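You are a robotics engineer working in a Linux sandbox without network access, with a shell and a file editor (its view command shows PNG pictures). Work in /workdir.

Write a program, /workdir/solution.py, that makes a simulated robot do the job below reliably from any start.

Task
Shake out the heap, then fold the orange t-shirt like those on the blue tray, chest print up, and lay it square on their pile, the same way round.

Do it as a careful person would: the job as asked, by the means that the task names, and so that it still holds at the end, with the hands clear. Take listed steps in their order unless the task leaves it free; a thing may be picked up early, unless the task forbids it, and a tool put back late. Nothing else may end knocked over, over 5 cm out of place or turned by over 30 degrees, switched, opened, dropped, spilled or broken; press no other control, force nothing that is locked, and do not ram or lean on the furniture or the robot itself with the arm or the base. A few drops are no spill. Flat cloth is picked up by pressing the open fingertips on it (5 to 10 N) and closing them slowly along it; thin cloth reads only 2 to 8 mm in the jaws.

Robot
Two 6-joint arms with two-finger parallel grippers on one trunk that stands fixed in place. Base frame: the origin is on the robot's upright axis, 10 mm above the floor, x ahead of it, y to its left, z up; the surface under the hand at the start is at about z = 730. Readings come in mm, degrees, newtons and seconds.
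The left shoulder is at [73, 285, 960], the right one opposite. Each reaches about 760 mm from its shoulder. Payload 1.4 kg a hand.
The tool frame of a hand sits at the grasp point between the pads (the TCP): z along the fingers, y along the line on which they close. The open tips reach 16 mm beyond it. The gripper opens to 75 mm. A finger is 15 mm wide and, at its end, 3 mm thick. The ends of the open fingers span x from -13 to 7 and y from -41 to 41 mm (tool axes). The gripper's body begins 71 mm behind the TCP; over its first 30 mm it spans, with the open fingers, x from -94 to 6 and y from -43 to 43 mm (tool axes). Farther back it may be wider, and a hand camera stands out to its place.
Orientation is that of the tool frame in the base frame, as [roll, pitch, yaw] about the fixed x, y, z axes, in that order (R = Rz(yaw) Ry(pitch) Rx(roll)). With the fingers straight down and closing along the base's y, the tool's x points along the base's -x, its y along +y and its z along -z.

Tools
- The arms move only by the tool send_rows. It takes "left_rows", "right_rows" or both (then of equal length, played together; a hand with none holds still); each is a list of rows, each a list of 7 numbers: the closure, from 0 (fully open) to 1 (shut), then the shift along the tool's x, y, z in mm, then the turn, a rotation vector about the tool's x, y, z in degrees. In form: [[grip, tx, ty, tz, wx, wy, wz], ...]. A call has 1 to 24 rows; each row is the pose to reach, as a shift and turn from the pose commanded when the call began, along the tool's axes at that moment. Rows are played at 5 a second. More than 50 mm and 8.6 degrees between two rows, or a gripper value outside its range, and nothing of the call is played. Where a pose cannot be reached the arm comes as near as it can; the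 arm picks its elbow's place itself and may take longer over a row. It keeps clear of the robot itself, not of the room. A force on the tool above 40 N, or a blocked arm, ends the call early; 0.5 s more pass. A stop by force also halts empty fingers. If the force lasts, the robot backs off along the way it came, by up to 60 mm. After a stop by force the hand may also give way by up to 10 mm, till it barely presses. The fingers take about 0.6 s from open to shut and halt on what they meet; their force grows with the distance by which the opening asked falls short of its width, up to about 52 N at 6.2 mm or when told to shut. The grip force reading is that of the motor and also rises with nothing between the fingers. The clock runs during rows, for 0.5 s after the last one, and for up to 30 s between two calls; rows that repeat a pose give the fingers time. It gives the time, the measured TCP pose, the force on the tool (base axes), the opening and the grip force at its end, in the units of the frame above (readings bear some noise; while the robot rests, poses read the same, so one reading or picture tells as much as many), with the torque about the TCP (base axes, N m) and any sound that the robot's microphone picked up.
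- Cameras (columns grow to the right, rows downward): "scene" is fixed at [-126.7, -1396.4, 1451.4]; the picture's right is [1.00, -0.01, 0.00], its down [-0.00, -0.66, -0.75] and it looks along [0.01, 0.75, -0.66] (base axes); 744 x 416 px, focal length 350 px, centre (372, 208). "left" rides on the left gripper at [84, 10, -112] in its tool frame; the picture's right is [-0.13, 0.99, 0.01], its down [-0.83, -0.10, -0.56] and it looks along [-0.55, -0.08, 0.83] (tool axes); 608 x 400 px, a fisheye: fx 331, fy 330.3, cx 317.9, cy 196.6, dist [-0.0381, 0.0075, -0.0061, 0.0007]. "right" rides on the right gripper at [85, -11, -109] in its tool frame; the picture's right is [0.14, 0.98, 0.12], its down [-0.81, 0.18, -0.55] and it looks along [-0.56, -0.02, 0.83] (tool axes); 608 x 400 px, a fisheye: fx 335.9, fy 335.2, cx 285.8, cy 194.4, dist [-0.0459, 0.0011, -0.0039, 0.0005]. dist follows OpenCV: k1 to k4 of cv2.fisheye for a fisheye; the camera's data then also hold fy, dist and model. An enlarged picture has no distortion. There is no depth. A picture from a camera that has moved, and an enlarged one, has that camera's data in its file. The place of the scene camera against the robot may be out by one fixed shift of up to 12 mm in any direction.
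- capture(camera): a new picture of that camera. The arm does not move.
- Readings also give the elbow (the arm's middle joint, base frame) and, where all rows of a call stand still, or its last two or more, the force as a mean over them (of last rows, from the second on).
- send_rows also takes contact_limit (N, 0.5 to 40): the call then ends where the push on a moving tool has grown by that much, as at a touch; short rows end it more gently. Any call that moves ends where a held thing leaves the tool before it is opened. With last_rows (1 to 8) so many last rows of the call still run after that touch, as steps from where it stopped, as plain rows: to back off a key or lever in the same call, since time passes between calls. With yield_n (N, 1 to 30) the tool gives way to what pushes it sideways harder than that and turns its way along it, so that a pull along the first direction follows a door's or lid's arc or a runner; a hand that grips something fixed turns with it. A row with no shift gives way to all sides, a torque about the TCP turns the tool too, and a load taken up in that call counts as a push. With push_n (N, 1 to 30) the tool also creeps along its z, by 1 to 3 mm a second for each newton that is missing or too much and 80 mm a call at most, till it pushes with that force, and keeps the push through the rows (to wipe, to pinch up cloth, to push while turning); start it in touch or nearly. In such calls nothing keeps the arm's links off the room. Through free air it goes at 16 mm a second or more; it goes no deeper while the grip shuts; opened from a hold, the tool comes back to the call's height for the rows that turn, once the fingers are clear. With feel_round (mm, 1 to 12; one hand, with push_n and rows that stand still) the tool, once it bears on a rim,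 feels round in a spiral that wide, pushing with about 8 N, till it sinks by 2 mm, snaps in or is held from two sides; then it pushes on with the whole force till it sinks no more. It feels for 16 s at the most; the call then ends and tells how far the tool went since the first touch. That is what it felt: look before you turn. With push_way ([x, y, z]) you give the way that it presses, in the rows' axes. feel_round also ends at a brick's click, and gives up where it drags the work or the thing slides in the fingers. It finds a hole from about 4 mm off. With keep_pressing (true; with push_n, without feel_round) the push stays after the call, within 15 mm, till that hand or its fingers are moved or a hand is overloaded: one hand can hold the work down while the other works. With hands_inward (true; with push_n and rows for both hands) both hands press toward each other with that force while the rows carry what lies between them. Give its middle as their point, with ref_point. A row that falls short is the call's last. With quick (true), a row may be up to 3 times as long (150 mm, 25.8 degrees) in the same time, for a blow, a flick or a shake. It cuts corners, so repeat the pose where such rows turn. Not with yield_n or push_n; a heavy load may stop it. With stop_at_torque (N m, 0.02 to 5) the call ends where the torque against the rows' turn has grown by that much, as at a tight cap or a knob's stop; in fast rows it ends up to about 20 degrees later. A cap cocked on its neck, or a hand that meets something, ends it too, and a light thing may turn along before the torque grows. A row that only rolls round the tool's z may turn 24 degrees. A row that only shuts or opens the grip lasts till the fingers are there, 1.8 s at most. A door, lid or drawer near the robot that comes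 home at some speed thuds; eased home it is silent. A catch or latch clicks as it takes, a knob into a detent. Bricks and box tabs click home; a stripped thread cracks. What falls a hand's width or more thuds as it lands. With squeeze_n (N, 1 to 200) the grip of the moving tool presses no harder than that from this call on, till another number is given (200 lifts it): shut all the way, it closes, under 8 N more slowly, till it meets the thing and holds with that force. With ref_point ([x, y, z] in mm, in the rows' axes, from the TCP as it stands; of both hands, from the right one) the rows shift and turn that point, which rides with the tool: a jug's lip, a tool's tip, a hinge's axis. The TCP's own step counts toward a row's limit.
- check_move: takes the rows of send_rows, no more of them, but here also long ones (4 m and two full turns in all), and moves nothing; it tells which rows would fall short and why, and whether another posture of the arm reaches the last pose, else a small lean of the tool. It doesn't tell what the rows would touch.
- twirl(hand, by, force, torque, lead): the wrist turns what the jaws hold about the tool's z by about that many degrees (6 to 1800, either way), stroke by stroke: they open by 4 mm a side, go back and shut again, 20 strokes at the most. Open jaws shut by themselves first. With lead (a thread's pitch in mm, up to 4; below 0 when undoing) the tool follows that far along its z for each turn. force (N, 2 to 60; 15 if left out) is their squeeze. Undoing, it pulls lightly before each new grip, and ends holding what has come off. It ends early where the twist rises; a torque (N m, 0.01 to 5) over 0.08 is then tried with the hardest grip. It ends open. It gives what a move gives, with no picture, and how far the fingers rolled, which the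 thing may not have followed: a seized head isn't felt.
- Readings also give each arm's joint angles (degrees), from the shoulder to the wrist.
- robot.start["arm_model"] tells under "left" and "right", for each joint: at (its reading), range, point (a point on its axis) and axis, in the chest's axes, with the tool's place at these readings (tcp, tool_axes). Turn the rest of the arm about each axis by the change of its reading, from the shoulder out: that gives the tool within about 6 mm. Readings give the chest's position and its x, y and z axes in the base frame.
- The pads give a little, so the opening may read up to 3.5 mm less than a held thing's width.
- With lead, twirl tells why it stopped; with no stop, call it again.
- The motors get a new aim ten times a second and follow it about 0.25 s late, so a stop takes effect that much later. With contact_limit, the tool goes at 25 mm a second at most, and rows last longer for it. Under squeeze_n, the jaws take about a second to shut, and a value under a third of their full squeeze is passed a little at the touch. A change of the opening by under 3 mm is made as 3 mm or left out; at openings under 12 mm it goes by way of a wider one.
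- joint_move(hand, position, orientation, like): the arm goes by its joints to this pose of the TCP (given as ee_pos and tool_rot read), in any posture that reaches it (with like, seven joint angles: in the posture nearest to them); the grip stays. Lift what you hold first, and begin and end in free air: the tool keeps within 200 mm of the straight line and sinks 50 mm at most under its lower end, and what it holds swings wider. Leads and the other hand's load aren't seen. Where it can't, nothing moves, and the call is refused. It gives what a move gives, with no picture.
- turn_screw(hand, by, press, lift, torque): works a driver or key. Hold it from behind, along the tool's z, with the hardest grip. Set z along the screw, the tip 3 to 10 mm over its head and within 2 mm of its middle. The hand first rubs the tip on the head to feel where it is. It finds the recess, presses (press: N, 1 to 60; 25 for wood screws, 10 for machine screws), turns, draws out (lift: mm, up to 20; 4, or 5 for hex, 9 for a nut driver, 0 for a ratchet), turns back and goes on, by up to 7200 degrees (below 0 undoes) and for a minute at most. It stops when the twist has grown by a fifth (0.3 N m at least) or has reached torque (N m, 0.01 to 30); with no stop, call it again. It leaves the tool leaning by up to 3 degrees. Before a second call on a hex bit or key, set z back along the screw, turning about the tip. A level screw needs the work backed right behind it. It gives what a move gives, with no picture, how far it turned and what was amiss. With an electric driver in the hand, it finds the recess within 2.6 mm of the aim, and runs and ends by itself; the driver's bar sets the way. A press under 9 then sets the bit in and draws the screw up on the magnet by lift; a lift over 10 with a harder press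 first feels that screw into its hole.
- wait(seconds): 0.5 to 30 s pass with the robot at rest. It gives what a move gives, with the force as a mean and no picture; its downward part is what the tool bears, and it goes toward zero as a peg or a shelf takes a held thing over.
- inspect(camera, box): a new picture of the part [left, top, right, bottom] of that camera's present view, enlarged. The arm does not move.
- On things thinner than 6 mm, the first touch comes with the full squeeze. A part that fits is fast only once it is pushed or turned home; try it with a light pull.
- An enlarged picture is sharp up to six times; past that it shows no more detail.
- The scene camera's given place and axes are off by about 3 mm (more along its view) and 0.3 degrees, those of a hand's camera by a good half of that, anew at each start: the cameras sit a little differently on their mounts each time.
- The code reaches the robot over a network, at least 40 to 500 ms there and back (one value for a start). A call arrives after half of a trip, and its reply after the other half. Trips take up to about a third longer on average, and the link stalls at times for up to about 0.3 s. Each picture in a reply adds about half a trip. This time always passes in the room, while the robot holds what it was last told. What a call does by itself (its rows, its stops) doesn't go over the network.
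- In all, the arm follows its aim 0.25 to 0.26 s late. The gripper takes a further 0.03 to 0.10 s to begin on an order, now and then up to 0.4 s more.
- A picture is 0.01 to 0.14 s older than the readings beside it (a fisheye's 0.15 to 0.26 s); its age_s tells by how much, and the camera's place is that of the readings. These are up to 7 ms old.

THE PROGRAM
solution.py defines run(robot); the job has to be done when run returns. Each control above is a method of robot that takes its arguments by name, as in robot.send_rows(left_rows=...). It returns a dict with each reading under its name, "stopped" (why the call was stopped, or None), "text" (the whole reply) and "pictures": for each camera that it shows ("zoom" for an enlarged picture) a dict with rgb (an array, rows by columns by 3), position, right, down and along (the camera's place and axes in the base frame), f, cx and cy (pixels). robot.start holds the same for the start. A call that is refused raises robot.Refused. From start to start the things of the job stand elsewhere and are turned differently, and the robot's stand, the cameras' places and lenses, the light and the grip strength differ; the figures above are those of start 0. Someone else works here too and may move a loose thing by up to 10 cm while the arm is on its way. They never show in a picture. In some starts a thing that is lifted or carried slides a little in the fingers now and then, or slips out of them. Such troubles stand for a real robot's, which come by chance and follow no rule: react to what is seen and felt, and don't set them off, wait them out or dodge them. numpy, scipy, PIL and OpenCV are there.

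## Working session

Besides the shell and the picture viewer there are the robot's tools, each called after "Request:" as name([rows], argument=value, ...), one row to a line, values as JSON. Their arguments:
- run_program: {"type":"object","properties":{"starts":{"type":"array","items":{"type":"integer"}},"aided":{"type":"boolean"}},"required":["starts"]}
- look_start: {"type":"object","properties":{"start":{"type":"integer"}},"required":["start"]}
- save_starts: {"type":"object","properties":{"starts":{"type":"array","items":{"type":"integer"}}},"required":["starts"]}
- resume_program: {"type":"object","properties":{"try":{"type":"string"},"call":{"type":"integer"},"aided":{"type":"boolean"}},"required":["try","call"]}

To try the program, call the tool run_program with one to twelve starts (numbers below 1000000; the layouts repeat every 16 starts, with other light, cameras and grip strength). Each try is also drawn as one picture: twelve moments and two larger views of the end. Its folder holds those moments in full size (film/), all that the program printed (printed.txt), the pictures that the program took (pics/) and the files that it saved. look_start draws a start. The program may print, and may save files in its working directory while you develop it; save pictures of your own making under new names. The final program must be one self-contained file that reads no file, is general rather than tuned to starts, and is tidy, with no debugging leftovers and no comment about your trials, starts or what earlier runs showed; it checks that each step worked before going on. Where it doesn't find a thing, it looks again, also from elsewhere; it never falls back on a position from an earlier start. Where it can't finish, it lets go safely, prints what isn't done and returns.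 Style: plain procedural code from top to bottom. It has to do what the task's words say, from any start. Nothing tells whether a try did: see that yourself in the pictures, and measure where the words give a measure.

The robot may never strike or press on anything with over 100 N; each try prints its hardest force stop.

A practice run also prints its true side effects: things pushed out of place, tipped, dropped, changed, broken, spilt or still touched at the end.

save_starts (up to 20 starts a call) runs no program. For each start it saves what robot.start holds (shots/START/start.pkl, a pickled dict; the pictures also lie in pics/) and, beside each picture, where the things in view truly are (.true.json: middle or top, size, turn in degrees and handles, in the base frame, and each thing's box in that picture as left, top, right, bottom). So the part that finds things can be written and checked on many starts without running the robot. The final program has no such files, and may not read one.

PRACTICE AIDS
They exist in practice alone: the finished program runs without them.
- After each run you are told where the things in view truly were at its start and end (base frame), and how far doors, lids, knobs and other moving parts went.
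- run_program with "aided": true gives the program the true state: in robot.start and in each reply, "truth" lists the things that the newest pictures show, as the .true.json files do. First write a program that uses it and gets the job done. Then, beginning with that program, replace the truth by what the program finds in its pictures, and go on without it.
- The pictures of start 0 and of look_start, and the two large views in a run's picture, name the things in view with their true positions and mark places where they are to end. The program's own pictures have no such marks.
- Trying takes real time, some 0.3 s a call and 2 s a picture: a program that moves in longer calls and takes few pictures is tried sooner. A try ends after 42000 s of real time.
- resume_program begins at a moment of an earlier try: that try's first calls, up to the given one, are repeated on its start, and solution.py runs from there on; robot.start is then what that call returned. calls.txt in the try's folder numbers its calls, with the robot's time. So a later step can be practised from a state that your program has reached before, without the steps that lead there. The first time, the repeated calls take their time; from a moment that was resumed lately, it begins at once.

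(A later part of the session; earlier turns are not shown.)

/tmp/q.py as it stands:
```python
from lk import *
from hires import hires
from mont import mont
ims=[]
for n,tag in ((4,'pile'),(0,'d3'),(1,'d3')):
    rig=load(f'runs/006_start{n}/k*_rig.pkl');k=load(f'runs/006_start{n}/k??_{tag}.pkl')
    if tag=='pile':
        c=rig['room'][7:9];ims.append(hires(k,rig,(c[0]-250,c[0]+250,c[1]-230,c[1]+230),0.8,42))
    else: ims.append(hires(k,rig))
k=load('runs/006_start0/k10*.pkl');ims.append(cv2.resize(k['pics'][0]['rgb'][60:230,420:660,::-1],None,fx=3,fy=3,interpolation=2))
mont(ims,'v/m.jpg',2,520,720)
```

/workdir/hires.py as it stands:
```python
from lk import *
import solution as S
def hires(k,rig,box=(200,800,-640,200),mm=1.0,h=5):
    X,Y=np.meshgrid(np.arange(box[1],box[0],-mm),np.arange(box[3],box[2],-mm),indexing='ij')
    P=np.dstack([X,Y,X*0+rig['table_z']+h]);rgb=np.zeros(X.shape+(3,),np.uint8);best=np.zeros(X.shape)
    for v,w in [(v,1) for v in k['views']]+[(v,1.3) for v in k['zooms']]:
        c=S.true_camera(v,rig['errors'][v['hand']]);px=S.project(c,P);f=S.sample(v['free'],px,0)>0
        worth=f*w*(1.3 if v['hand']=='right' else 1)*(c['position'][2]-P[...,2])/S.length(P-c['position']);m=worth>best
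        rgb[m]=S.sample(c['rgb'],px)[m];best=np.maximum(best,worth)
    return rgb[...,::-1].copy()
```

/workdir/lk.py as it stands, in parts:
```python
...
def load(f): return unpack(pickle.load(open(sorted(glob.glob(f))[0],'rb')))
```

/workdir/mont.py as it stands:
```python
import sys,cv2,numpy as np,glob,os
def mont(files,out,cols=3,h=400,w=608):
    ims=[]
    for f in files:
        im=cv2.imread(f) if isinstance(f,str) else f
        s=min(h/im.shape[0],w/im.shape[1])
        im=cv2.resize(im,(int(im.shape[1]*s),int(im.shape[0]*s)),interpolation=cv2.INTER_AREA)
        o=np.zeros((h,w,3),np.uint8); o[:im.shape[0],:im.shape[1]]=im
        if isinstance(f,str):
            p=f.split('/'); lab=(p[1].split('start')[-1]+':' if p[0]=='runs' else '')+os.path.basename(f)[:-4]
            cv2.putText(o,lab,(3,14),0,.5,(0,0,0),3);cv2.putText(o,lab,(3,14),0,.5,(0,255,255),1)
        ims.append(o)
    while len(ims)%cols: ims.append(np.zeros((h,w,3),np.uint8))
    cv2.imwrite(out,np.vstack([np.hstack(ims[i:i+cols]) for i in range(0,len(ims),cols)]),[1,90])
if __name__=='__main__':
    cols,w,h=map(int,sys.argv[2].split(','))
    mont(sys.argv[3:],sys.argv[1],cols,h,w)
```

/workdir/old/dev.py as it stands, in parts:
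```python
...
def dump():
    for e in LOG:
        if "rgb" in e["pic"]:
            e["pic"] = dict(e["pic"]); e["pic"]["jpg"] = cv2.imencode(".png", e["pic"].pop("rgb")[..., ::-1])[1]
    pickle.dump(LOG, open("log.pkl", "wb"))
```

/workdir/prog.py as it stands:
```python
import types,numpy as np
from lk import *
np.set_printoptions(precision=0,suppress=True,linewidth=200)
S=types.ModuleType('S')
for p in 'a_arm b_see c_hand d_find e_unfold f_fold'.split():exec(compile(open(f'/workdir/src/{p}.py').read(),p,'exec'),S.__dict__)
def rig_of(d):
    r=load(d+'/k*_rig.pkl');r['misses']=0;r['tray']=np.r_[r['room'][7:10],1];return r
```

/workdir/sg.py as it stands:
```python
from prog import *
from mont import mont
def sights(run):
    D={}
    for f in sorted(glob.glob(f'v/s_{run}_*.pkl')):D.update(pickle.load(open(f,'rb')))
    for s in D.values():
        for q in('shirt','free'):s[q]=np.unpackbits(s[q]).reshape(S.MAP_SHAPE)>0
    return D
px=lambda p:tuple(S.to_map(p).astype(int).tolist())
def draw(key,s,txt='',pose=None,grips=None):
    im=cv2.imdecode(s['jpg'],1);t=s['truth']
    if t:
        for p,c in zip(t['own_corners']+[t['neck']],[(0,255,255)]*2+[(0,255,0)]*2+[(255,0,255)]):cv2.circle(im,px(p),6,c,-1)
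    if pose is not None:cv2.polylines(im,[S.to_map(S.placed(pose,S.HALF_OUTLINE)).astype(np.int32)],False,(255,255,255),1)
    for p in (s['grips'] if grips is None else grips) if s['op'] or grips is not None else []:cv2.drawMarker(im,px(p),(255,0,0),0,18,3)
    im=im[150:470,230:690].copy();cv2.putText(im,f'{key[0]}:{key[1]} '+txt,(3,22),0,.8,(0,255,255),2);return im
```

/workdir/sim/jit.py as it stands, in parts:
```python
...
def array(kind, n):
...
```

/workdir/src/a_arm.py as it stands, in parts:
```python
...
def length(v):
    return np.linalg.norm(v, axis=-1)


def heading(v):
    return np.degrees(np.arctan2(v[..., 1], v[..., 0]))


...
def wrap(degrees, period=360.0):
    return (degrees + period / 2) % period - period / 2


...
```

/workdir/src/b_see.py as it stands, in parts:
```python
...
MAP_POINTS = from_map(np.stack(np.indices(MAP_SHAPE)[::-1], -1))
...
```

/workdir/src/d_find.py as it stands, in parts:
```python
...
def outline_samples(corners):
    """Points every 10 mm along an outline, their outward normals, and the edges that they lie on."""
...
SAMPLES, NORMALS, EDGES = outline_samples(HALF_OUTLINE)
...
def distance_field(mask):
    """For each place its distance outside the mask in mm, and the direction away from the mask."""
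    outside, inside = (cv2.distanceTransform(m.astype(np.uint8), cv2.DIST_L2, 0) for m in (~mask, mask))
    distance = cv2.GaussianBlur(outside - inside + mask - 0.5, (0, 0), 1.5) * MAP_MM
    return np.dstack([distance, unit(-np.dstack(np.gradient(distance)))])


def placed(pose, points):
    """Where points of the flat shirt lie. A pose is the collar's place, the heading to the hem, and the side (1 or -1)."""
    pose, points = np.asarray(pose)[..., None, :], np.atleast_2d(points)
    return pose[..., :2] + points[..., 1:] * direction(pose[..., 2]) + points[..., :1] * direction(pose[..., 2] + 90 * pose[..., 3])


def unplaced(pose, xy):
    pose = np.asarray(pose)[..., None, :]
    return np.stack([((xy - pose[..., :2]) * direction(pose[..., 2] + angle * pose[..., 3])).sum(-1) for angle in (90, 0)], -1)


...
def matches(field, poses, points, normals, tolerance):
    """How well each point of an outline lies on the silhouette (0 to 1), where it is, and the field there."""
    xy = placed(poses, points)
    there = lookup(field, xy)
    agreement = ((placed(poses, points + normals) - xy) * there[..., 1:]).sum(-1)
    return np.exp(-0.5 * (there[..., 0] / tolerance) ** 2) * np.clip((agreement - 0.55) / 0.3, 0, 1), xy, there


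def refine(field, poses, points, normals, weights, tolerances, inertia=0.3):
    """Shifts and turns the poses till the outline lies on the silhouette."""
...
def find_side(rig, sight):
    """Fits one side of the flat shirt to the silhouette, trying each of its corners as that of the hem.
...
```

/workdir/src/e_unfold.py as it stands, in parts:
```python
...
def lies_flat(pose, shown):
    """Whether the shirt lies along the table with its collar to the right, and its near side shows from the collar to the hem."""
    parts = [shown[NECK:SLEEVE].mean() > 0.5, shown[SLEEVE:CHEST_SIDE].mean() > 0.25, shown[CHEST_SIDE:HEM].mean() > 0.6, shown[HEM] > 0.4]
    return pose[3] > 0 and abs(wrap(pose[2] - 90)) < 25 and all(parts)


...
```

```bash
cd /workdir && export OMP_NUM_THREADS=1 && python3 fin.py 031 27:23:24,38:27:28,39:11:12,37:31:32,45:30:31,24:23:24 >/dev/null
```

```text
(no output)
```

View /workdir/v/m.jpg

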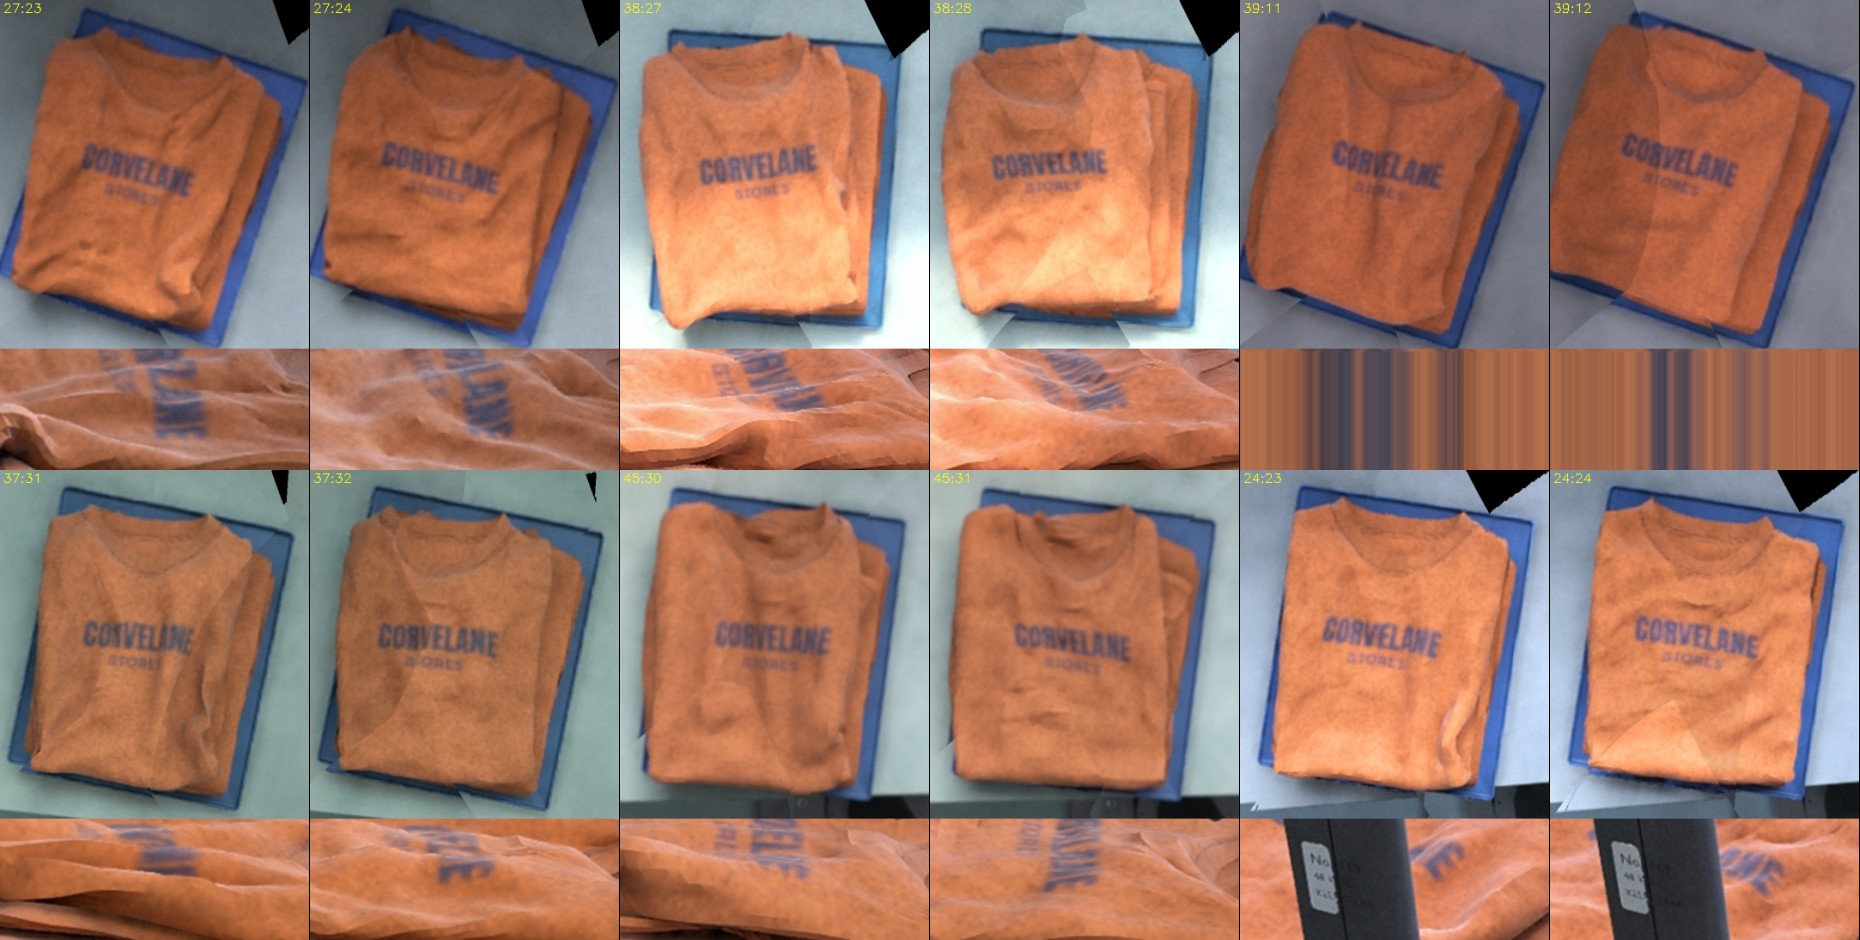

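```bash
cd /workdir && export OMP_NUM_THREADS=1 && cat vw.py lm.py | head -50; python3 vw.py 031 32 6 2.6 32:9 32:10 32:11 32:12 32:13 32:14 32:15 32:16 32:17 32:18 32:57 32:58 30:27 30:28 30:29 30:30 30:31 30:32 30:49 30:50 30:51 30:52 30:53 30:54
```

```text
"""vw.py run starts cols mm [k numbers]: looks of real runs from above, with true corners and the pinches that followed"""
import sys,re
from hires import *
from mont import mont
run,starts,cols,mm=sys.argv[1],sys.argv[2].split(','),int(sys.argv[3]),float(sys.argv[4]);want=sys.argv[5:]
box=eval(S.os.environ.get('BOX','(150,820,-680,260)'));ims=[]
px=lambda p:(int((box[3]-p[1])/mm),int((box[1]-p[0])/mm))
for n in starts:
    d=f'runs/{run}_start{n}';rig=load(d+'/k00_rig.pkl');log=open(d+'/log.txt').read()
    for f in sorted(glob.glob(d+'/k*_look.pkl')):
        i=int(re.search(r'/k(\d+)',f)[1])
        if want and str(i) not in want and f'{n}:{i}' not in want:continue
        k=load(f);im=hires(k,rig,box,mm/2,float(S.os.environ.get('H',5)));im=cv2.resize(im,None,fx=.5,fy=.5,interpolation=cv2.INTER_AREA)
        t=k['truth'].get('orange t-shirt')
        if t and 'own_corners' in t:
            for p,c in zip(t['own_corners']+[t['neck']],[(0,0,255),(0,255,255),(0,255,0),(255,255,0),(255,0,255)]):cv2.circle(im,px(p),4,c,1)
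        m=re.search(rf'LOOK {i}\n(?:(?!LOOK).)*?PLAN (\w+)[^\[]*\[([^\]]*)\]',log,re.S)
        if m:
            for p in np.array(m[2].split(),float).reshape(-1,3):cv2.drawMarker(im,px(p),(255,255,255),0,9,1)
        cv2.putText(im,f'{n}:{i} {m[1] if m else ""}',(3,12),0,.45,(0,255,255),1);ims.append(im)
mont(ims,'v/m.jpg',cols,*ims[0].shape[:2])
"""lm.py RUNs: nearest true landmark (H hem, S sleeve, N neck; cm) of each pinch"""
import sys,re,glob,pickle,numpy as np
for r in sys.argv[1:]:
  for d in sorted(glob.glob(f'runs/{r}_start*')):
    try: log=open(d+'/log.txt').read()
    except: continue
    o=[]
    for s in log.split('STATE ')[1:]:
        k=re.search(r'LOOK (\d+)',s);m=re.search(r'PLAN (shake_with_one|lift_and)\w+[^\[]*\[([^\]]*)\]',s)
        if not k or not m:continue
        t=pickle.load(open(f'{d}/k{int(k[1]):02d}_look.pkl','rb'))['truth']['orange t-shirt'];L=np.array(t['own_corners']+[t['neck']])[:,:2]
        w=[]
        for p in np.array(m[2].split(),float).reshape(-1,3)[:,:2]:
            e=np.linalg.norm(L-p,axis=1);i=e.argsort();w.append('/'.join('HhSsN'[j]+'%d'%(e[j]/10) for j in i[:2] if j==i[0] or e[j]<80))
        f=re.search(r'FIT ([\d.]+) \[([^\]]*)\]',s)
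        o.append(k[1]+s[0]+('(%s,%d,%s)'%(f[1],float(f[2].split()[2]),'+-'[float(f[2].split()[3])<0]) if f else '')+':'+','.join(w))
    print(d[5:].replace('_start',':'),' '.join(o))
```

View /workdir/v/m.jpg

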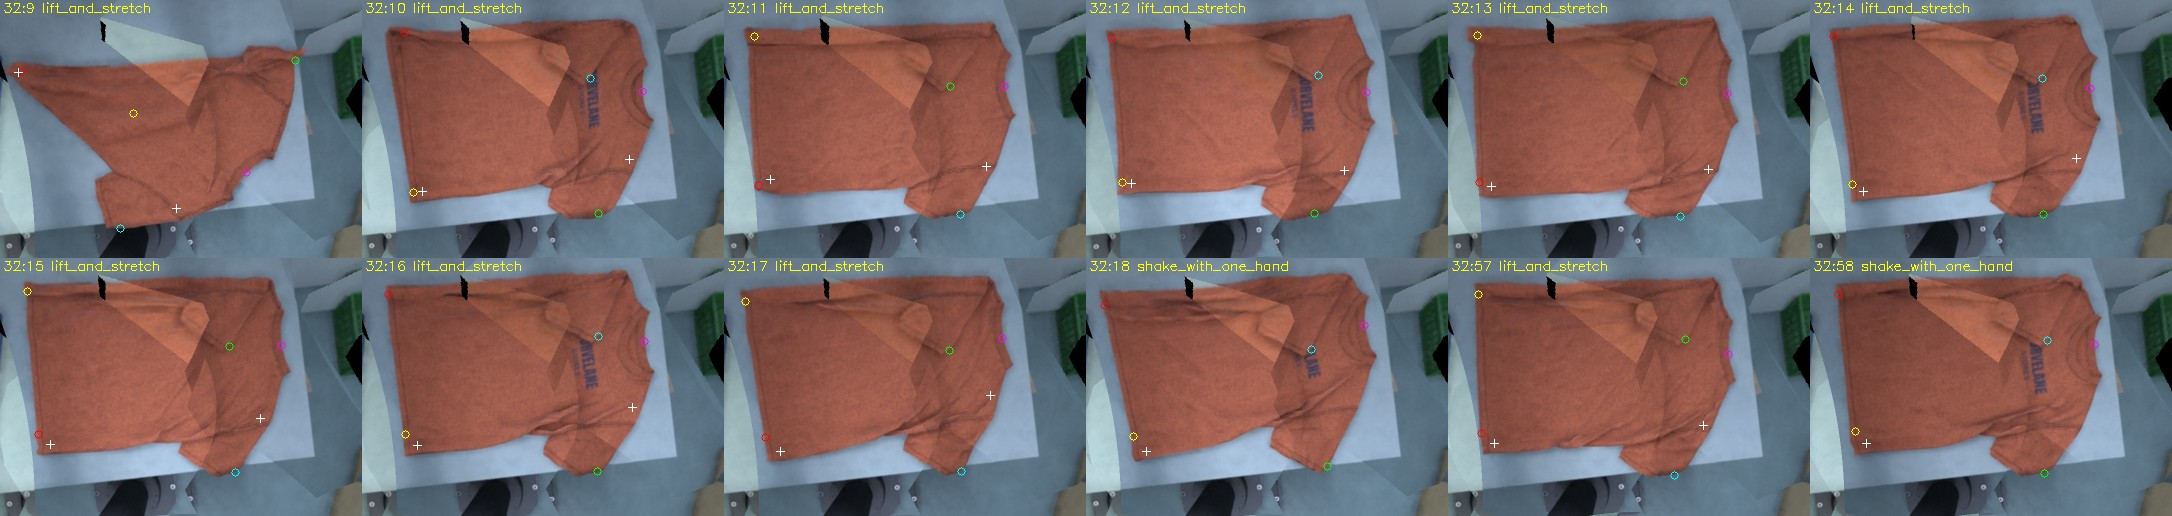

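```bash
cd /workdir && export OMP_NUM_THREADS=1 && grep -E "^FIT" runs/031_start32/log.txt | sed -n 4,13p | tr -s ' '; python3 vw.py 031 32,30,39 3 1.45 32:10 32:12 32:14 32:16 30:29 30:31 30:51 30:53 39:5
```

```text
FIT 5.1 [ 357.7 -408.7 46.4 1. ] [44. 50. 80. 60. 78. 99. 87. 87. 7.] 0 False
FIT 5.1 [ 619.1 -490.7 97.3 1. ] [47. 2. 90. 88. 50. 67. 89. 86. 14.] 803 True
FIT 6.9 [ 589.4 -491.1 92.7 1. ] [ 98. 97. 100. 82. 71. 74. 94. 92. 74.] 0 False
FIT 6.1 [ 581.3 -486.4 91.7 1. ] [89. 99. 99. 82. 68. 71. 75. 91. 32.] 930 True
FIT 6.8 [ 582.5 -487.8 92.7 1. ] [ 95. 100. 100. 81. 68. 57. 85. 95. 71.] 0 False
FIT 5.4 [ 624. -495.7 97.6 1. ] [29. 1. 89. 78. 46. 7. 69. 95. 73.] 884 True
FIT 6.0 [ 616. -482.6 95.8 1. ] [ 97. 43. 100. 83. 76. 25. 86. 92. 29.] 0 False
FIT 5.6 [ 655.8 -494.6 99.7 1. ] [44. 16. 87. 81. 18. 6. 73. 97. 84.] 851 True
FIT 5.7 [ 681. -468.4 103.7 1. ] [75. 38. 89. 74. 1. 3. 72. 97. 73.] 0 False
FIT 5.5 [ 705.2 -470.1 105.7 1. ] [58. 43. 85. 73. 0. 3. 69. 97. 76.] 442 False
```

View /workdir/v/m.jpg

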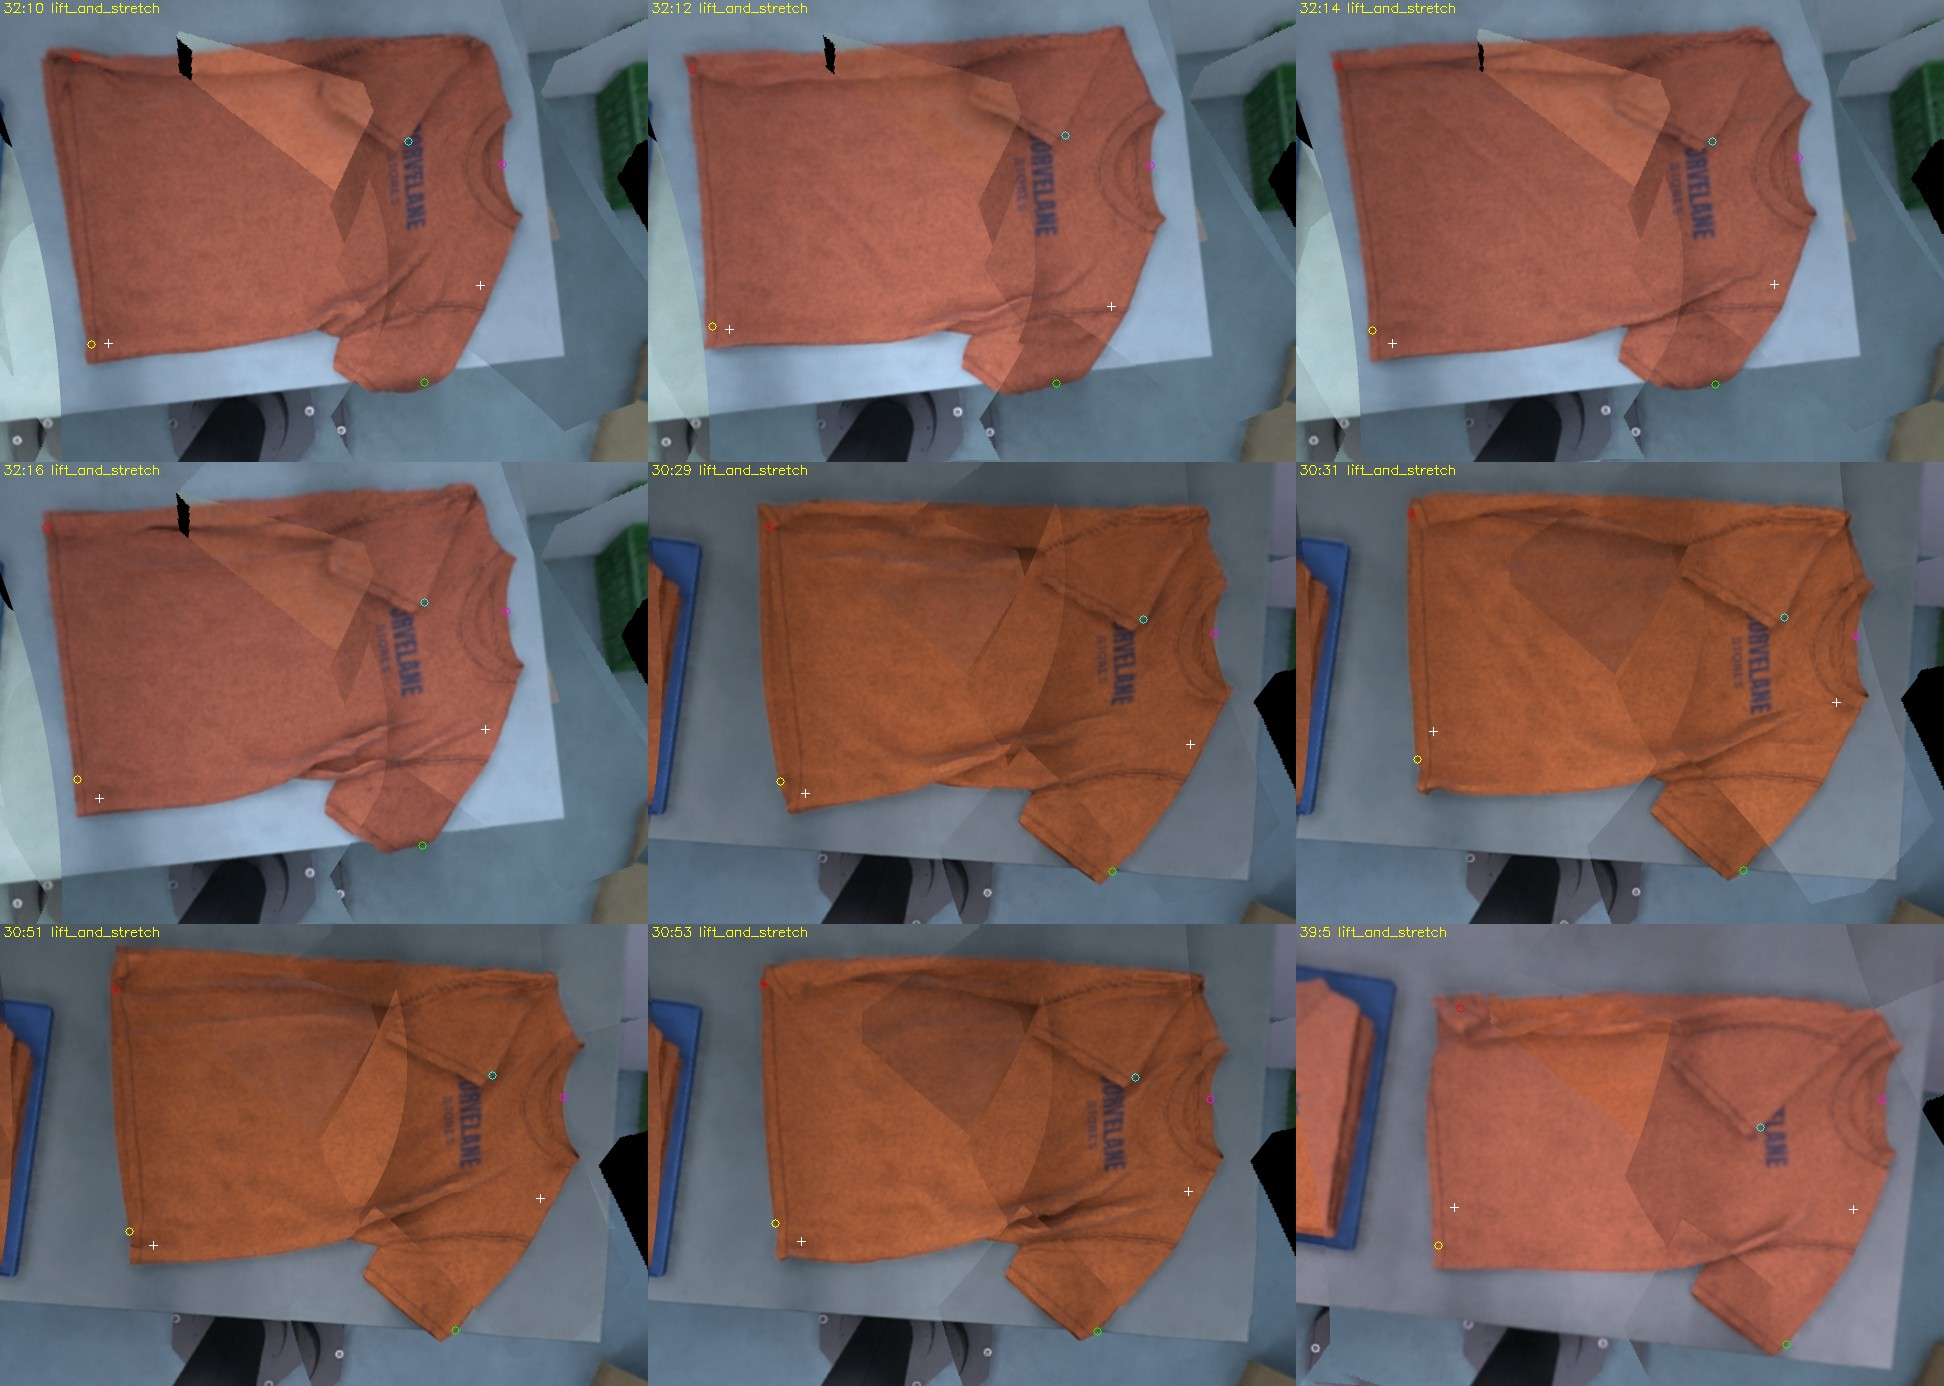

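```bash
cd /workdir && export OMP_NUM_THREADS=1 && cat cache2.py q.py | head -40; ls -la v/*.pkl /tmp/*.pkl 2>/dev/null; df -h /workdir | tail -1; cat lk.py
```

```text
"""cache2.py run starts -> v/s_RUN.pkl: sights with state and truth"""
from prog import *
import sys,re
D={}
for n in sys.argv[2].split(','):
    d=f'runs/{sys.argv[1]}_start{n}';rig=rig_of(d);rig={k:v for k,v in rig.items() if k!='reply'}
    for s in open(d+'/log.txt').read().split('STATE ')[1:]:
        i=re.search(r'LOOK (\d+)',s)
        if not i:continue
        i=int(i[1]);k=load(f'{d}/k{i:02d}_look.pkl');r={**rig,'tray':k['tray']};g=S.find_shirt(r,k['views'])
        if g is None:continue
        m=re.search(r'\nPLAN (\w+)[^\[]*\[([^\]]*)\]',s)
        del g['field'];g.update(rig=r,truth=k['truth'].get('orange t-shirt'),state=s.split()[0],jpg=cv2.imencode('.jpg',S.from_above(r,k['views'],7.)[0][...,::-1])[1],op=m and m[1],grips=m and np.array(m[2].split(),float).reshape(-1,3))
        for q in('shirt','free'):g[q]=np.packbits(g[q])
        D[int(n),i]=g
pickle.dump(D,open(f'v/s_{sys.argv[1]}_{sys.argv[2]}.pkl','wb'))
"""what the policy would do with each recorded sight, and whether it can be planned"""
from sg import *
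import sys
S.note=lambda *a:0;P=[];pc=S.plan_carry
def plan(rig,*a,**k):
    p=pc(rig,*a,**k);P.append((p,S.margins(rig,p['hands'],p['path'],p['angles']).min()));return p
S.plan_carry=plan;S.pinch=S.set_down=S.follow=lambda *a,**k:0
def tips(rig,hand):
    t=P[-1][0]['path'][-5];d=t[0]-t[1];return t.mean(0)+(hand=='left')*d*min(1,TAUT/S.length(d[:2]))
S.fingertips=tips;ims=[];bad=[];n=0
for key,s in sights('026').items():
    if s['state'] not in sys.argv[1:]:continue
    s['field']=S.distance_field(s['shirt']);rig={**s['rig'],'shakes':0,'repeats':0,'size':(342,262)};P.clear();TAUT=600 if s['state']=='spread' else np.random.uniform(660,800);n+=1
    try:r=S.shake_again(rig,s,s['state'])
    except S.Trouble:bad.append((key,'NO',len(P)));continue
    m=min(m for p,m in P)
    if m<3:bad.append((key,r,int(m)))
    if s['state']=='spread':
        pose,shown=S.find_side(rig,s)
        if not S.lies_flat(pose,shown):ims.append(draw(key,s,f"{shown@S.EVIDENCE:.1f} {pose[3]:.0f} {pose[2]:.0f}",pose,P[0][0]['path'][4]))
print(n,bad)
if ims:mont(ims,'v/m.jpg',8,160,230)
-rw-r--r-- 1 agent agent      1219 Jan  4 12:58 v/balls.pkl
-rw-r--r-- 1 agent agent  11485623 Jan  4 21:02 v/cands.pkl
-rw-r--r-- 1 agent agent      4069 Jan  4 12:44 v/fits_0.pkl
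-rw-r--r-- 1 agent agent      4069 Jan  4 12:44 v/fits_1.pkl
-rw-r--r-- 1 agent agent 189814352 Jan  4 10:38 v/lays.pkl
-rw-r--r-- 1 agent agent     24347 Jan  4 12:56 v/meet.pkl
-rw-r--r-- 1 agent agent    234361 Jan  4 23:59 v/packets.pkl
-rw-r--r-- 1 agent agent      2619 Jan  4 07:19 v/rig1.pkl
-rw-r--r-- 1 agent agent      2619 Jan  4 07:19 v/rig10.pkl
-rw-r--r-- 1 agent agent      2619 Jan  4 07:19 v/rig11.pkl
-rw-r--r-- 1 agent agent      2619 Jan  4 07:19 v/rig12.pkl
-rw-r--r-- 1 agent agent      2619 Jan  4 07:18 v/rig2.pkl
-rw-r--r-- 1 agent agent      2619 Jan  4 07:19 v/rig3.pkl
-rw-r--r-- 1 agent agent      2619 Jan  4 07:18 v/rig4.pkl
-rw-r--r-- 1 agent agent      2619 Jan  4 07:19 v/rig5.pkl
-rw-r--r-- 1 agent agent      2619 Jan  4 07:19 v/rig6.pkl
-rw-r--r-- 1 agent agent      2619 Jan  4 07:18 v/rig7.pkl
-rw-r--r-- 1 agent agent      2619 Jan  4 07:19 v/rig8.pkl
-rw-r--r-- 1 agent agent      2619 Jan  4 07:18 v/rig9.pkl
-rw-r--r-- 1 agent agent  14594716 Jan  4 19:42 v/s_026_10,11,0.pkl
-rw-r--r-- 1 agent agent  14470388 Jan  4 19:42 v/s_026_7,8,9.pkl
-rw-r--r-- 1 agent agent  14909576 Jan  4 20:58 v/s_027_12,13,14,15,0,7.pkl
-rw-r--r-- 1 agent agent  14788789 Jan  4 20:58 v/s_027_9,10,1,2,3,6.pkl
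-rw-r--r-- 1 agent agent 185384037 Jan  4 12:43 v/sights_012.pkl
/dev/vda        252G   12G   70G  15% /
import pickle,cv2,numpy as np,glob
def unpack(o):
    if isinstance(o,dict): return {k:unpack(v) for k,v in o.items()}
    if isinstance(o,list): return [unpack(v) for v in o]
    if isinstance(o,tuple) and len(o)==3 and isinstance(o[0],str) and o[0]=='png': return cv2.imdecode(o[1],-1).astype(o[2])
    return o
def load(f): return unpack(pickle.load(open(sorted(glob.glob(f))[0],'rb')))
```

```bash
cd /workdir && export OMP_NUM_THREADS=1 && cat sg.py prog.py; (python3 cache2.py 030 16,17,18,19,20,21,22,23,25,28,29,31; python3 cache2.py 031 30,39 ) & (python3 cache2.py 031 24,26,27,32; python3 cache2.py 031 33,35,37,38,45,47); wait; ls -la v/s_*
```

```text
from prog import *
from mont import mont
def sights(run):
    D={}
    for f in sorted(glob.glob(f'v/s_{run}_*.pkl')):D.update(pickle.load(open(f,'rb')))
    for s in D.values():
        for q in('shirt','free'):s[q]=np.unpackbits(s[q]).reshape(S.MAP_SHAPE)>0
    return D
px=lambda p:tuple(S.to_map(p).astype(int).tolist())
def draw(key,s,txt='',pose=None,grips=None):
    im=cv2.imdecode(s['jpg'],1);t=s['truth']
    if t:
        for p,c in zip(t['own_corners']+[t['neck']],[(0,255,255)]*2+[(0,255,0)]*2+[(255,0,255)]):cv2.circle(im,px(p),6,c,-1)
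    if pose is not None:cv2.polylines(im,[S.to_map(S.placed(pose,S.HALF_OUTLINE)).astype(np.int32)],False,(255,255,255),1)
    for p in (s['grips'] if grips is None else grips) if s['op'] or grips is not None else []:cv2.drawMarker(im,px(p),(255,0,0),0,18,3)
    im=im[150:470,230:690].copy();cv2.putText(im,f'{key[0]}:{key[1]} '+txt,(3,22),0,.8,(0,255,255),2);return im
import types,numpy as np
from lk import *
np.set_printoptions(precision=0,suppress=True,linewidth=200)
S=types.ModuleType('S')
for p in 'a_arm b_see c_hand d_find e_unfold f_fold'.split():exec(compile(open(f'/workdir/src/{p}.py').read(),p,'exec'),S.__dict__)
def rig_of(d):
    r=load(d+'/k*_rig.pkl');r['misses']=0;r['tray']=np.r_[r['room'][7:10],1];return r
-rw-r--r-- 1 agent agent 14594716 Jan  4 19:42 v/s_026_10,11,0.pkl
-rw-r--r-- 1 agent agent 14470388 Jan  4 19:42 v/s_026_7,8,9.pkl
-rw-r--r-- 1 agent agent 14909576 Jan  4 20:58 v/s_027_12,13,14,15,0,7.pkl
-rw-r--r-- 1 agent agent 14788789 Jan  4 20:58 v/s_027_9,10,1,2,3,6.pkl
-rw-r--r-- 1 agent agent 34431335 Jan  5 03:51 v/s_030_16,17,18,19,20,21,22,23,25,28,29,31.pkl
-rw-r--r-- 1 agent agent 24075808 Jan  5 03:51 v/s_031_24,26,27,32.pkl
-rw-r--r-- 1 agent agent 13127848 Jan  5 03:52 v/s_031_30,39.pkl
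-rw-r--r-- 1 agent agent 23891247 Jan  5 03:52 v/s_031_33,35,37,38,45,47.pkl
```

```bash
cd /workdir && export OMP_NUM_THREADS=1 && cat > wo.py <<'E'
"""wide-open sights of all runs -> v/wo.pkl"""
from sg import *
W={}
for run in ('026','027','030','031'):
    D=sights(run);n=0
    for key,s in D.items():
        n=n+1 if s['state'] in('spread','folded') else 0
        if not n:continue
        s['field']=S.distance_field(s['shirt']);pose,shown=S.find_side(s['rig'],s);del s['field']
        if pose[3]>0 and abs(S.wrap(pose[2]-92))<28 and S.length(S.placed(pose,[0,19])[0]-s['truth']['neck'][:2])<90:
            W[run[1:],*key]={**s,'pose':pose,'shown':shown,'n':n}
pickle.dump(W,open('v/wo.pkl','wb'));print(len(W))
E
python3 wo.py; cat > w1.py <<'E'
from sg import *
W=pickle.load(open('v/wo.pkl','rb'))
def local(s,pose,point,radius,shifts):
    w=np.exp(-(S.length(S.SAMPLES-point)/radius)**2);m=w>.03
    poses=[np.r_[S.placed(pose,[a,b])[0],pose[2:]] for a in shifts for b in(-20,0,20)]
    poses=S.refine(s['field'],poses,S.SAMPLES[m],S.NORMALS[m],w[m],(20,14,10,8,6,6),inertia=.3)
    sc=S.matches(s['field'],poses,S.SAMPLES[m],S.NORMALS[m],7)[0]@w[m]/w[m].sum();return poses[sc.argmax()],sc.max()
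last=None
for key,s in W.items():
    s['field']=S.distance_field(s['shirt']);t=s['truth']
    top,a=local(s,s['pose'],[70,10],130,range(-48,49,12));hem,b=local(s,s['pose'],[243,680],150,(-20,0,20));del s['field']
    H=S.unplaced(hem,np.array(t['own_corners'])[:2,:2]);i=H[:,0].argmax()
    if last!=key[:2]:print('\n%s:%d'%key[:2],end=' ')
    last=key[:2]
    print(f"| {key[2]}{s['state'][0]} r{243-H[i,0]:.0f}/{t['own_corners'][i][2]-s['rig']['table_z']:.0f} d{hem[2]-top[2]:.0f}",end=' ')
E
python3 w1.py
```

```text
183

26:10 | 23s r1/14 d2 | 24s r3/7 d-1 | 25f r2/8 d-1 
26:11 | 22s r3/14 d-5 | 23f r-4/4 d-1 
26:0 | 8s r147/4 d6 | 11s r-35/4 d-6 | 16s r-0/4 d-3 | 17s r1/11 d-3 | 18f r13/4 d-2 
26:7 | 5s r30/9 d-15 
26:8 | 11s r20/18 d-2 | 12f r3/15 d-5 
26:9 | 29s r2/10 d-4 | 30s r14/18 d-3 
27:12 | 8s r6/8 d-9 | 9s r13/22 d-3 | 10f r2/3 d-4 
27:13 | 3s r-1/10 d-5 | 15s r231/9 d19 
27:14 | 4s r9/9 d-4 | 5s r10/13 d-4 | 6f r-2/6 d-4 
27:0 | 11s r4/7 d0 | 14s r8/9 d-1 
27:7 | 5s r20/18 d-4 | 14s r-2/5 d-11 
27:9 | 14s r71/6 d9 
27:1 | 13s r29/10 d4 
27:2 | 8s r14/10 d-4 | 9s r2/2 d-5 | 10f r9/3 d-1 
27:3 | 8s r-61/12 d-7 | 9s r1/9 d-6 | 10f r3/8 d-2 
27:6 | 10s r16/14 d-5 | 11s r-1/22 d-5 | 12f r2/17 d-2 
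30:16 | 7s r26/14 d-3 | 8f r17/9 d-0 | 9s r8/17 d-1 | 10f r0/6 d-1 
30:17 | 8s r98/5 d11 
30:18 | 10s r29/12 d-0 | 11f r19/4 d-2 | 12s r20/17 d-2 | 13f r1/14 d0 
30:19 | 7s r13/6 d-2 | 8f r5/18 d-3 
30:20 | 6s r12/13 d-1 | 7s r2/4 d-4 | 8f r15/15 d-5 
30:21 | 5s r1/16 d-2 | 6s r1/10 d-3 | 7f r5/4 d-2 | 8f r3/4 d-2 | 12s r24/4 d2 | 13f r35/16 d-2 
30:23 | 11s r-0/6 d-1 | 12s r-3/6 d-3 | 13f r22/6 d-3 
30:25 | 10s r-2/7 d-2 | 11s r4/12 d-5 | 12f r14/6 d-2 
30:28 | 10s r17/4 d-8 | 11s r24/4 d17 | 12s r6/16 d-1 | 13f r9/5 d2 
30:29 | 3s r12/8 d-25 | 11s r21/18 d-0 | 12f r18/14 d-6 
30:31 | 5s r34/6 d-8 | 7s r84/6 d9 | 13s r12/6 d6 | 14f r22/6 d1 
31:24 | 15s r50/10 d-6 | 16s r35/17 d7 | 17s r28/10 d-1 | 18f r11/21 d1 
31:26 | 7s r67/6 d-13 | 8s r65/6 d13 | 10s r74/6 d-4 | 18s r6/19 d-1 | 19s r3/12 d-4 | 20f r-0/12 d-4 
31:27 | 14s r12/14 d-5 | 17s r1/15 d-7 | 18f r-1/6 d-3 
31:32 | 10s r27/5 d7 | 11s r24/12 d-1 | 12s r29/5 d0 | 13s r38/5 d0 | 14s r44/5 d2 | 15s r53/5 d1 | 16s r55/5 d2 | 17s r66/5 d6 | 18s r65/5 d8 | 20s r21/6 d-20 | 22s r48/5 d5 | 23s r54/5 d2 | 24f r67/5 d9 | 25s r67/5 d7 | 26s r69/5 d3 | 27s r71/5 d8 | 28s r81/5 d7 | 29s r85/5 d8 | 34s r82/5 d6 | 36s r96/5 d9 | 42s r20/5 d-1 | 49s r-25/10 d-11 | 52s r107/5 d-12 | 54s r59/5 d4 | 55f r57/5 d11 | 56s r55/5 d5 | 57s r54/5 d6 | 58s r57/5 d3 | 61s r18/5 d4 | 62s r43/5 d-0 
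31:30 | 28s r55/3 d4 | 29s r50/5 d13 | 30s r51/3 d4 | 31s r52/3 d6 | 32f r55/3 d3 | 34s r80/3 d3 | 43s r55/3 d1 | 45s r61/3 d6 | 46f r62/3 d15 | 50s r54/3 d4 | 51s r52/3 d12 | 52s r48/3 d4 | 53s r59/3 d-8 | 54s r64/3 d7 | 55s r67/3 d9 | 56s r78/3 d10 | 59s r29/6 d-23 
31:39 | 5s r35/5 d3 | 6f r32/5 d2 
31:33 | 7s r11/4 d1 | 8s r4/4 d-1 | 9f r13/6 d-1 | 10s r13/4 d-1 | 11f r17/4 d-3 
31:35 | 7s r22/13 d2 | 8s r12/10 d2 | 9s r3/15 d-5 | 10f r-1/4 d-2 
31:37 | 9s r10/4 d14 | 10s r24/4 d12 | 11s r35/4 d5 | 12s r38/4 d2 | 13s r45/4 d2 | 14s r51/4 d4 | 15s r62/4 d9 | 16s r75/4 d13 | 24s r12/4 d6 | 25s r9/16 d-3 | 26f r-3/5 d-2 
31:38 | 8s r5/6 d-4 | 9s r-8/6 d1 | 10f r5/9 d-5 | 11s r-11/6 d-4 | 12f r30/6 d0 | 13s r42/6 d-1 | 14s r39/6 d-3 | 15s r29/6 d3 | 16s r53/6 d4 | 19s r26/6 d1 | 20s r23/6 d-1 | 21s r25/6 d-1 | 22f r32/6 d-1 
31:45 | 3s r10/16 d-9 | 12s r57/6 d2 | 14s r60/6 d3 | 15f r65/6 d9 | 16s r68/6 d3 | 18s r71/6 d-9 | 20s r51/6 d-9 | 22s r10/6 d-1 | 23s r20/6 d-4 | 24f r23/6 d-1 
31:47 | 9s r10/30 d0 | 10s r12/15 d-5 | 11f r5/6 d-5 
```

```bash
cd /workdir && export OMP_NUM_THREADS=1 && cat > w2.py <<'E'
from sg import *
W=pickle.load(open('v/wo.pkl','rb'))
def local(s,pose,corners,shifts=range(-48,49,12)):
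    P,N,_=S.outline_samples(np.array(corners,float));w=np.ones(len(P))
    poses=[np.r_[S.placed(pose,[a,b])[0],pose[2:]] for a in shifts for b in(-20,0,20)]
    poses=S.refine(s['field'],poses,P,N,w,(20,14,10,8,6,6),inertia=.3)
    sc=S.matches(s['field'],poses,P,N,7)[0].mean(-1);return poses[sc.argmax()],sc.max()
R=[]
for key,s in W.items():
    s['field']=S.distance_field(s['shirt']);t=s['truth']
    top,a=local(s,s['pose'],[[-95,19],[-73,0],[0,19],[73,0],[95,19],[207,60]]);hem,b=local(s,s['pose'],[[243,520],[243,680],[80,680]],(-20,0,20))
    up=len(s['print'])>150
    H=S.unplaced(hem,np.array(t['own_corners'])[:2,:2]);i=H[:,0].argmax();z=t['own_corners'][i][2]-s['rig']['table_z']
    r=(243-H[i,0])*(1 if z<7.5 else -1)
    hm=S.placed(hem,[243,680])[0]
    h=S.heading(hm-top[:2])-S.heading(np.array([680.,243]));both=np.r_[top[:2],h,1]
    across,down=S.unplaced(both,S.MAP_POINTS[s['shirt']]).T
    side=[across[np.abs(down-d)<10].max()-243 for d in(330,400,470,540)]
    shown=S.matches(s['field'],both,S.SAMPLES,S.NORMALS,14)[0]@(np.eye(9)[S.EDGES]/np.bincount(S.EDGES))
    R.append(dict(key=key,up=up,a=a,b=b,r=r,neck=S.unplaced(top,np.array([t['neck'][:2]]))[0],neck0=S.unplaced(s['pose'],np.array([t['neck'][:2]]))[0],dt=top[2]-h,dh=hem[2]-h,L=S.length(hm-top[:2])-722,side=side,flat=S.lies_flat(s['pose'],s['shown']),st=s['state'][0],top=top,hem=hem,both=both,shown=shown));del s['field']
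pickle.dump(R,open('v/w2.pkl','wb'))
E
python3 w2.py; python3 - <<'E'
import pickle,numpy as np
np.set_printoptions(precision=1,suppress=True,linewidth=200)
R=pickle.load(open('/workdir/v/w2.pkl','rb'))
G=[x for x in R if x['a']>.6 and x['b']>.6]
print(len(R),len(G),sum(x['flat'] for x in R),sum(x['flat'] for x in G))
for up in(0,1):
    for k in('neck','neck0'):
        v=np.array([x[k] for x in G if x['up']==up]);print(up,k,np.percentile(v,[2,16,50,84,98],axis=0).T.ravel())
X=np.array([[x['dt'],x['dh'],x['L'],*x['side']] for x in G]);r=np.array([x['r'] for x in G])
for lo,hi in((-99,-15),(-15,8),(8,20),(20,35),(35,50),(50,62),(62,200)):
    m=(r>=lo)&(r<hi);print(lo,hi,m.sum(),X[m].mean(0),X[m].std(0))
print('rejected:',[(x['key'],round(x['a'],2),round(x['b'],2),int(x['flat'])) for x in R if not(x['a']>.6 and x['b']>.6)].__repr__().replace('np.float64','').replace(' ','').replace("'",''))
E
```

```text
183 170 123 123
0 neck [-28.5  -2.1   4.8  13.5  47.3  10.   12.7  15.5  18.2  37.9]
0 neck0 [-19.4  -4.8   5.7  50.1  75.4  11.2  16.4  21.4  31.8  62.7]
1 neck [-17.  -10.6  -4.7   0.4  13.4   9.4  11.3  13.   15.4  23.3]
1 neck0 [-31.8 -15.2  -1.4  40.5  79.5  11.5  18.3  23.6  33.3  49.5]
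-99 -15 17 [  1.7  -0.2 -19.3  -3.7  -3.6  -3.1  -4.3] [ 2.2  2.  11.3  9.7 10.4  8.5  6.9]
-15 8 62 [  2.5  -1.1 -14.2   0.2   0.2  -0.2  -1.2] [ 2.   2.5 15.9 10.6  9.9 10.6  8.6]
8 20 13 [  0.2   0.  -22.5 -11.8  -8.8  -6.8  -6.7] [ 3.8  1.9 17.8 11.4  9.1  8.   9.1]
20 35 20 [  1.1   0.9 -24.9  -9.5  -7.1  -8.9  -8.9] [ 2.8  3.  17.5 13.9 12.7 12.5  9.7]
35 50 11 [ -0.1   0.4 -27.2 -13.8 -13.   -9.   -8.4] [ 2.2  3.5 15.1 15.3 15.9 14.2 10.7]
50 62 21 [ -1.    1.6 -24.  -21.1 -17.1 -12.5  -9.9] [ 2.2  2.  14.6 14.9 12.7  9.6  7.7]
62 200 26 [ -2.9   1.8 -32.4 -21.2 -18.8 -13.9 -12.7] [ 3.3  3.3 17.3 20.6 23.8 22.5 13. ]
rejected: [((26,0,11),(0.83),(0.24),0),((26,7,5),(0.76),(0.55),0),((27,13,15),(0.52),(0.98),0),((30,28,10),(0.87),(0.4),0),((31,26,10),(0.53),(0.95),0),((31,27,14),(0.47),(0.98),0),((31,32,20),(0.73),(0.58),0),((31,32,42),(0.53),(0.52),0),((31,32,49),(0.42),(0.52),0),((31,32,52),(0.79),(0.58),0),((31,30,59),(0.6),(0.5),0),((31,45,18),(0.58),(0.98),0),((31,45,20),(0.6),(0.48),0)]
```

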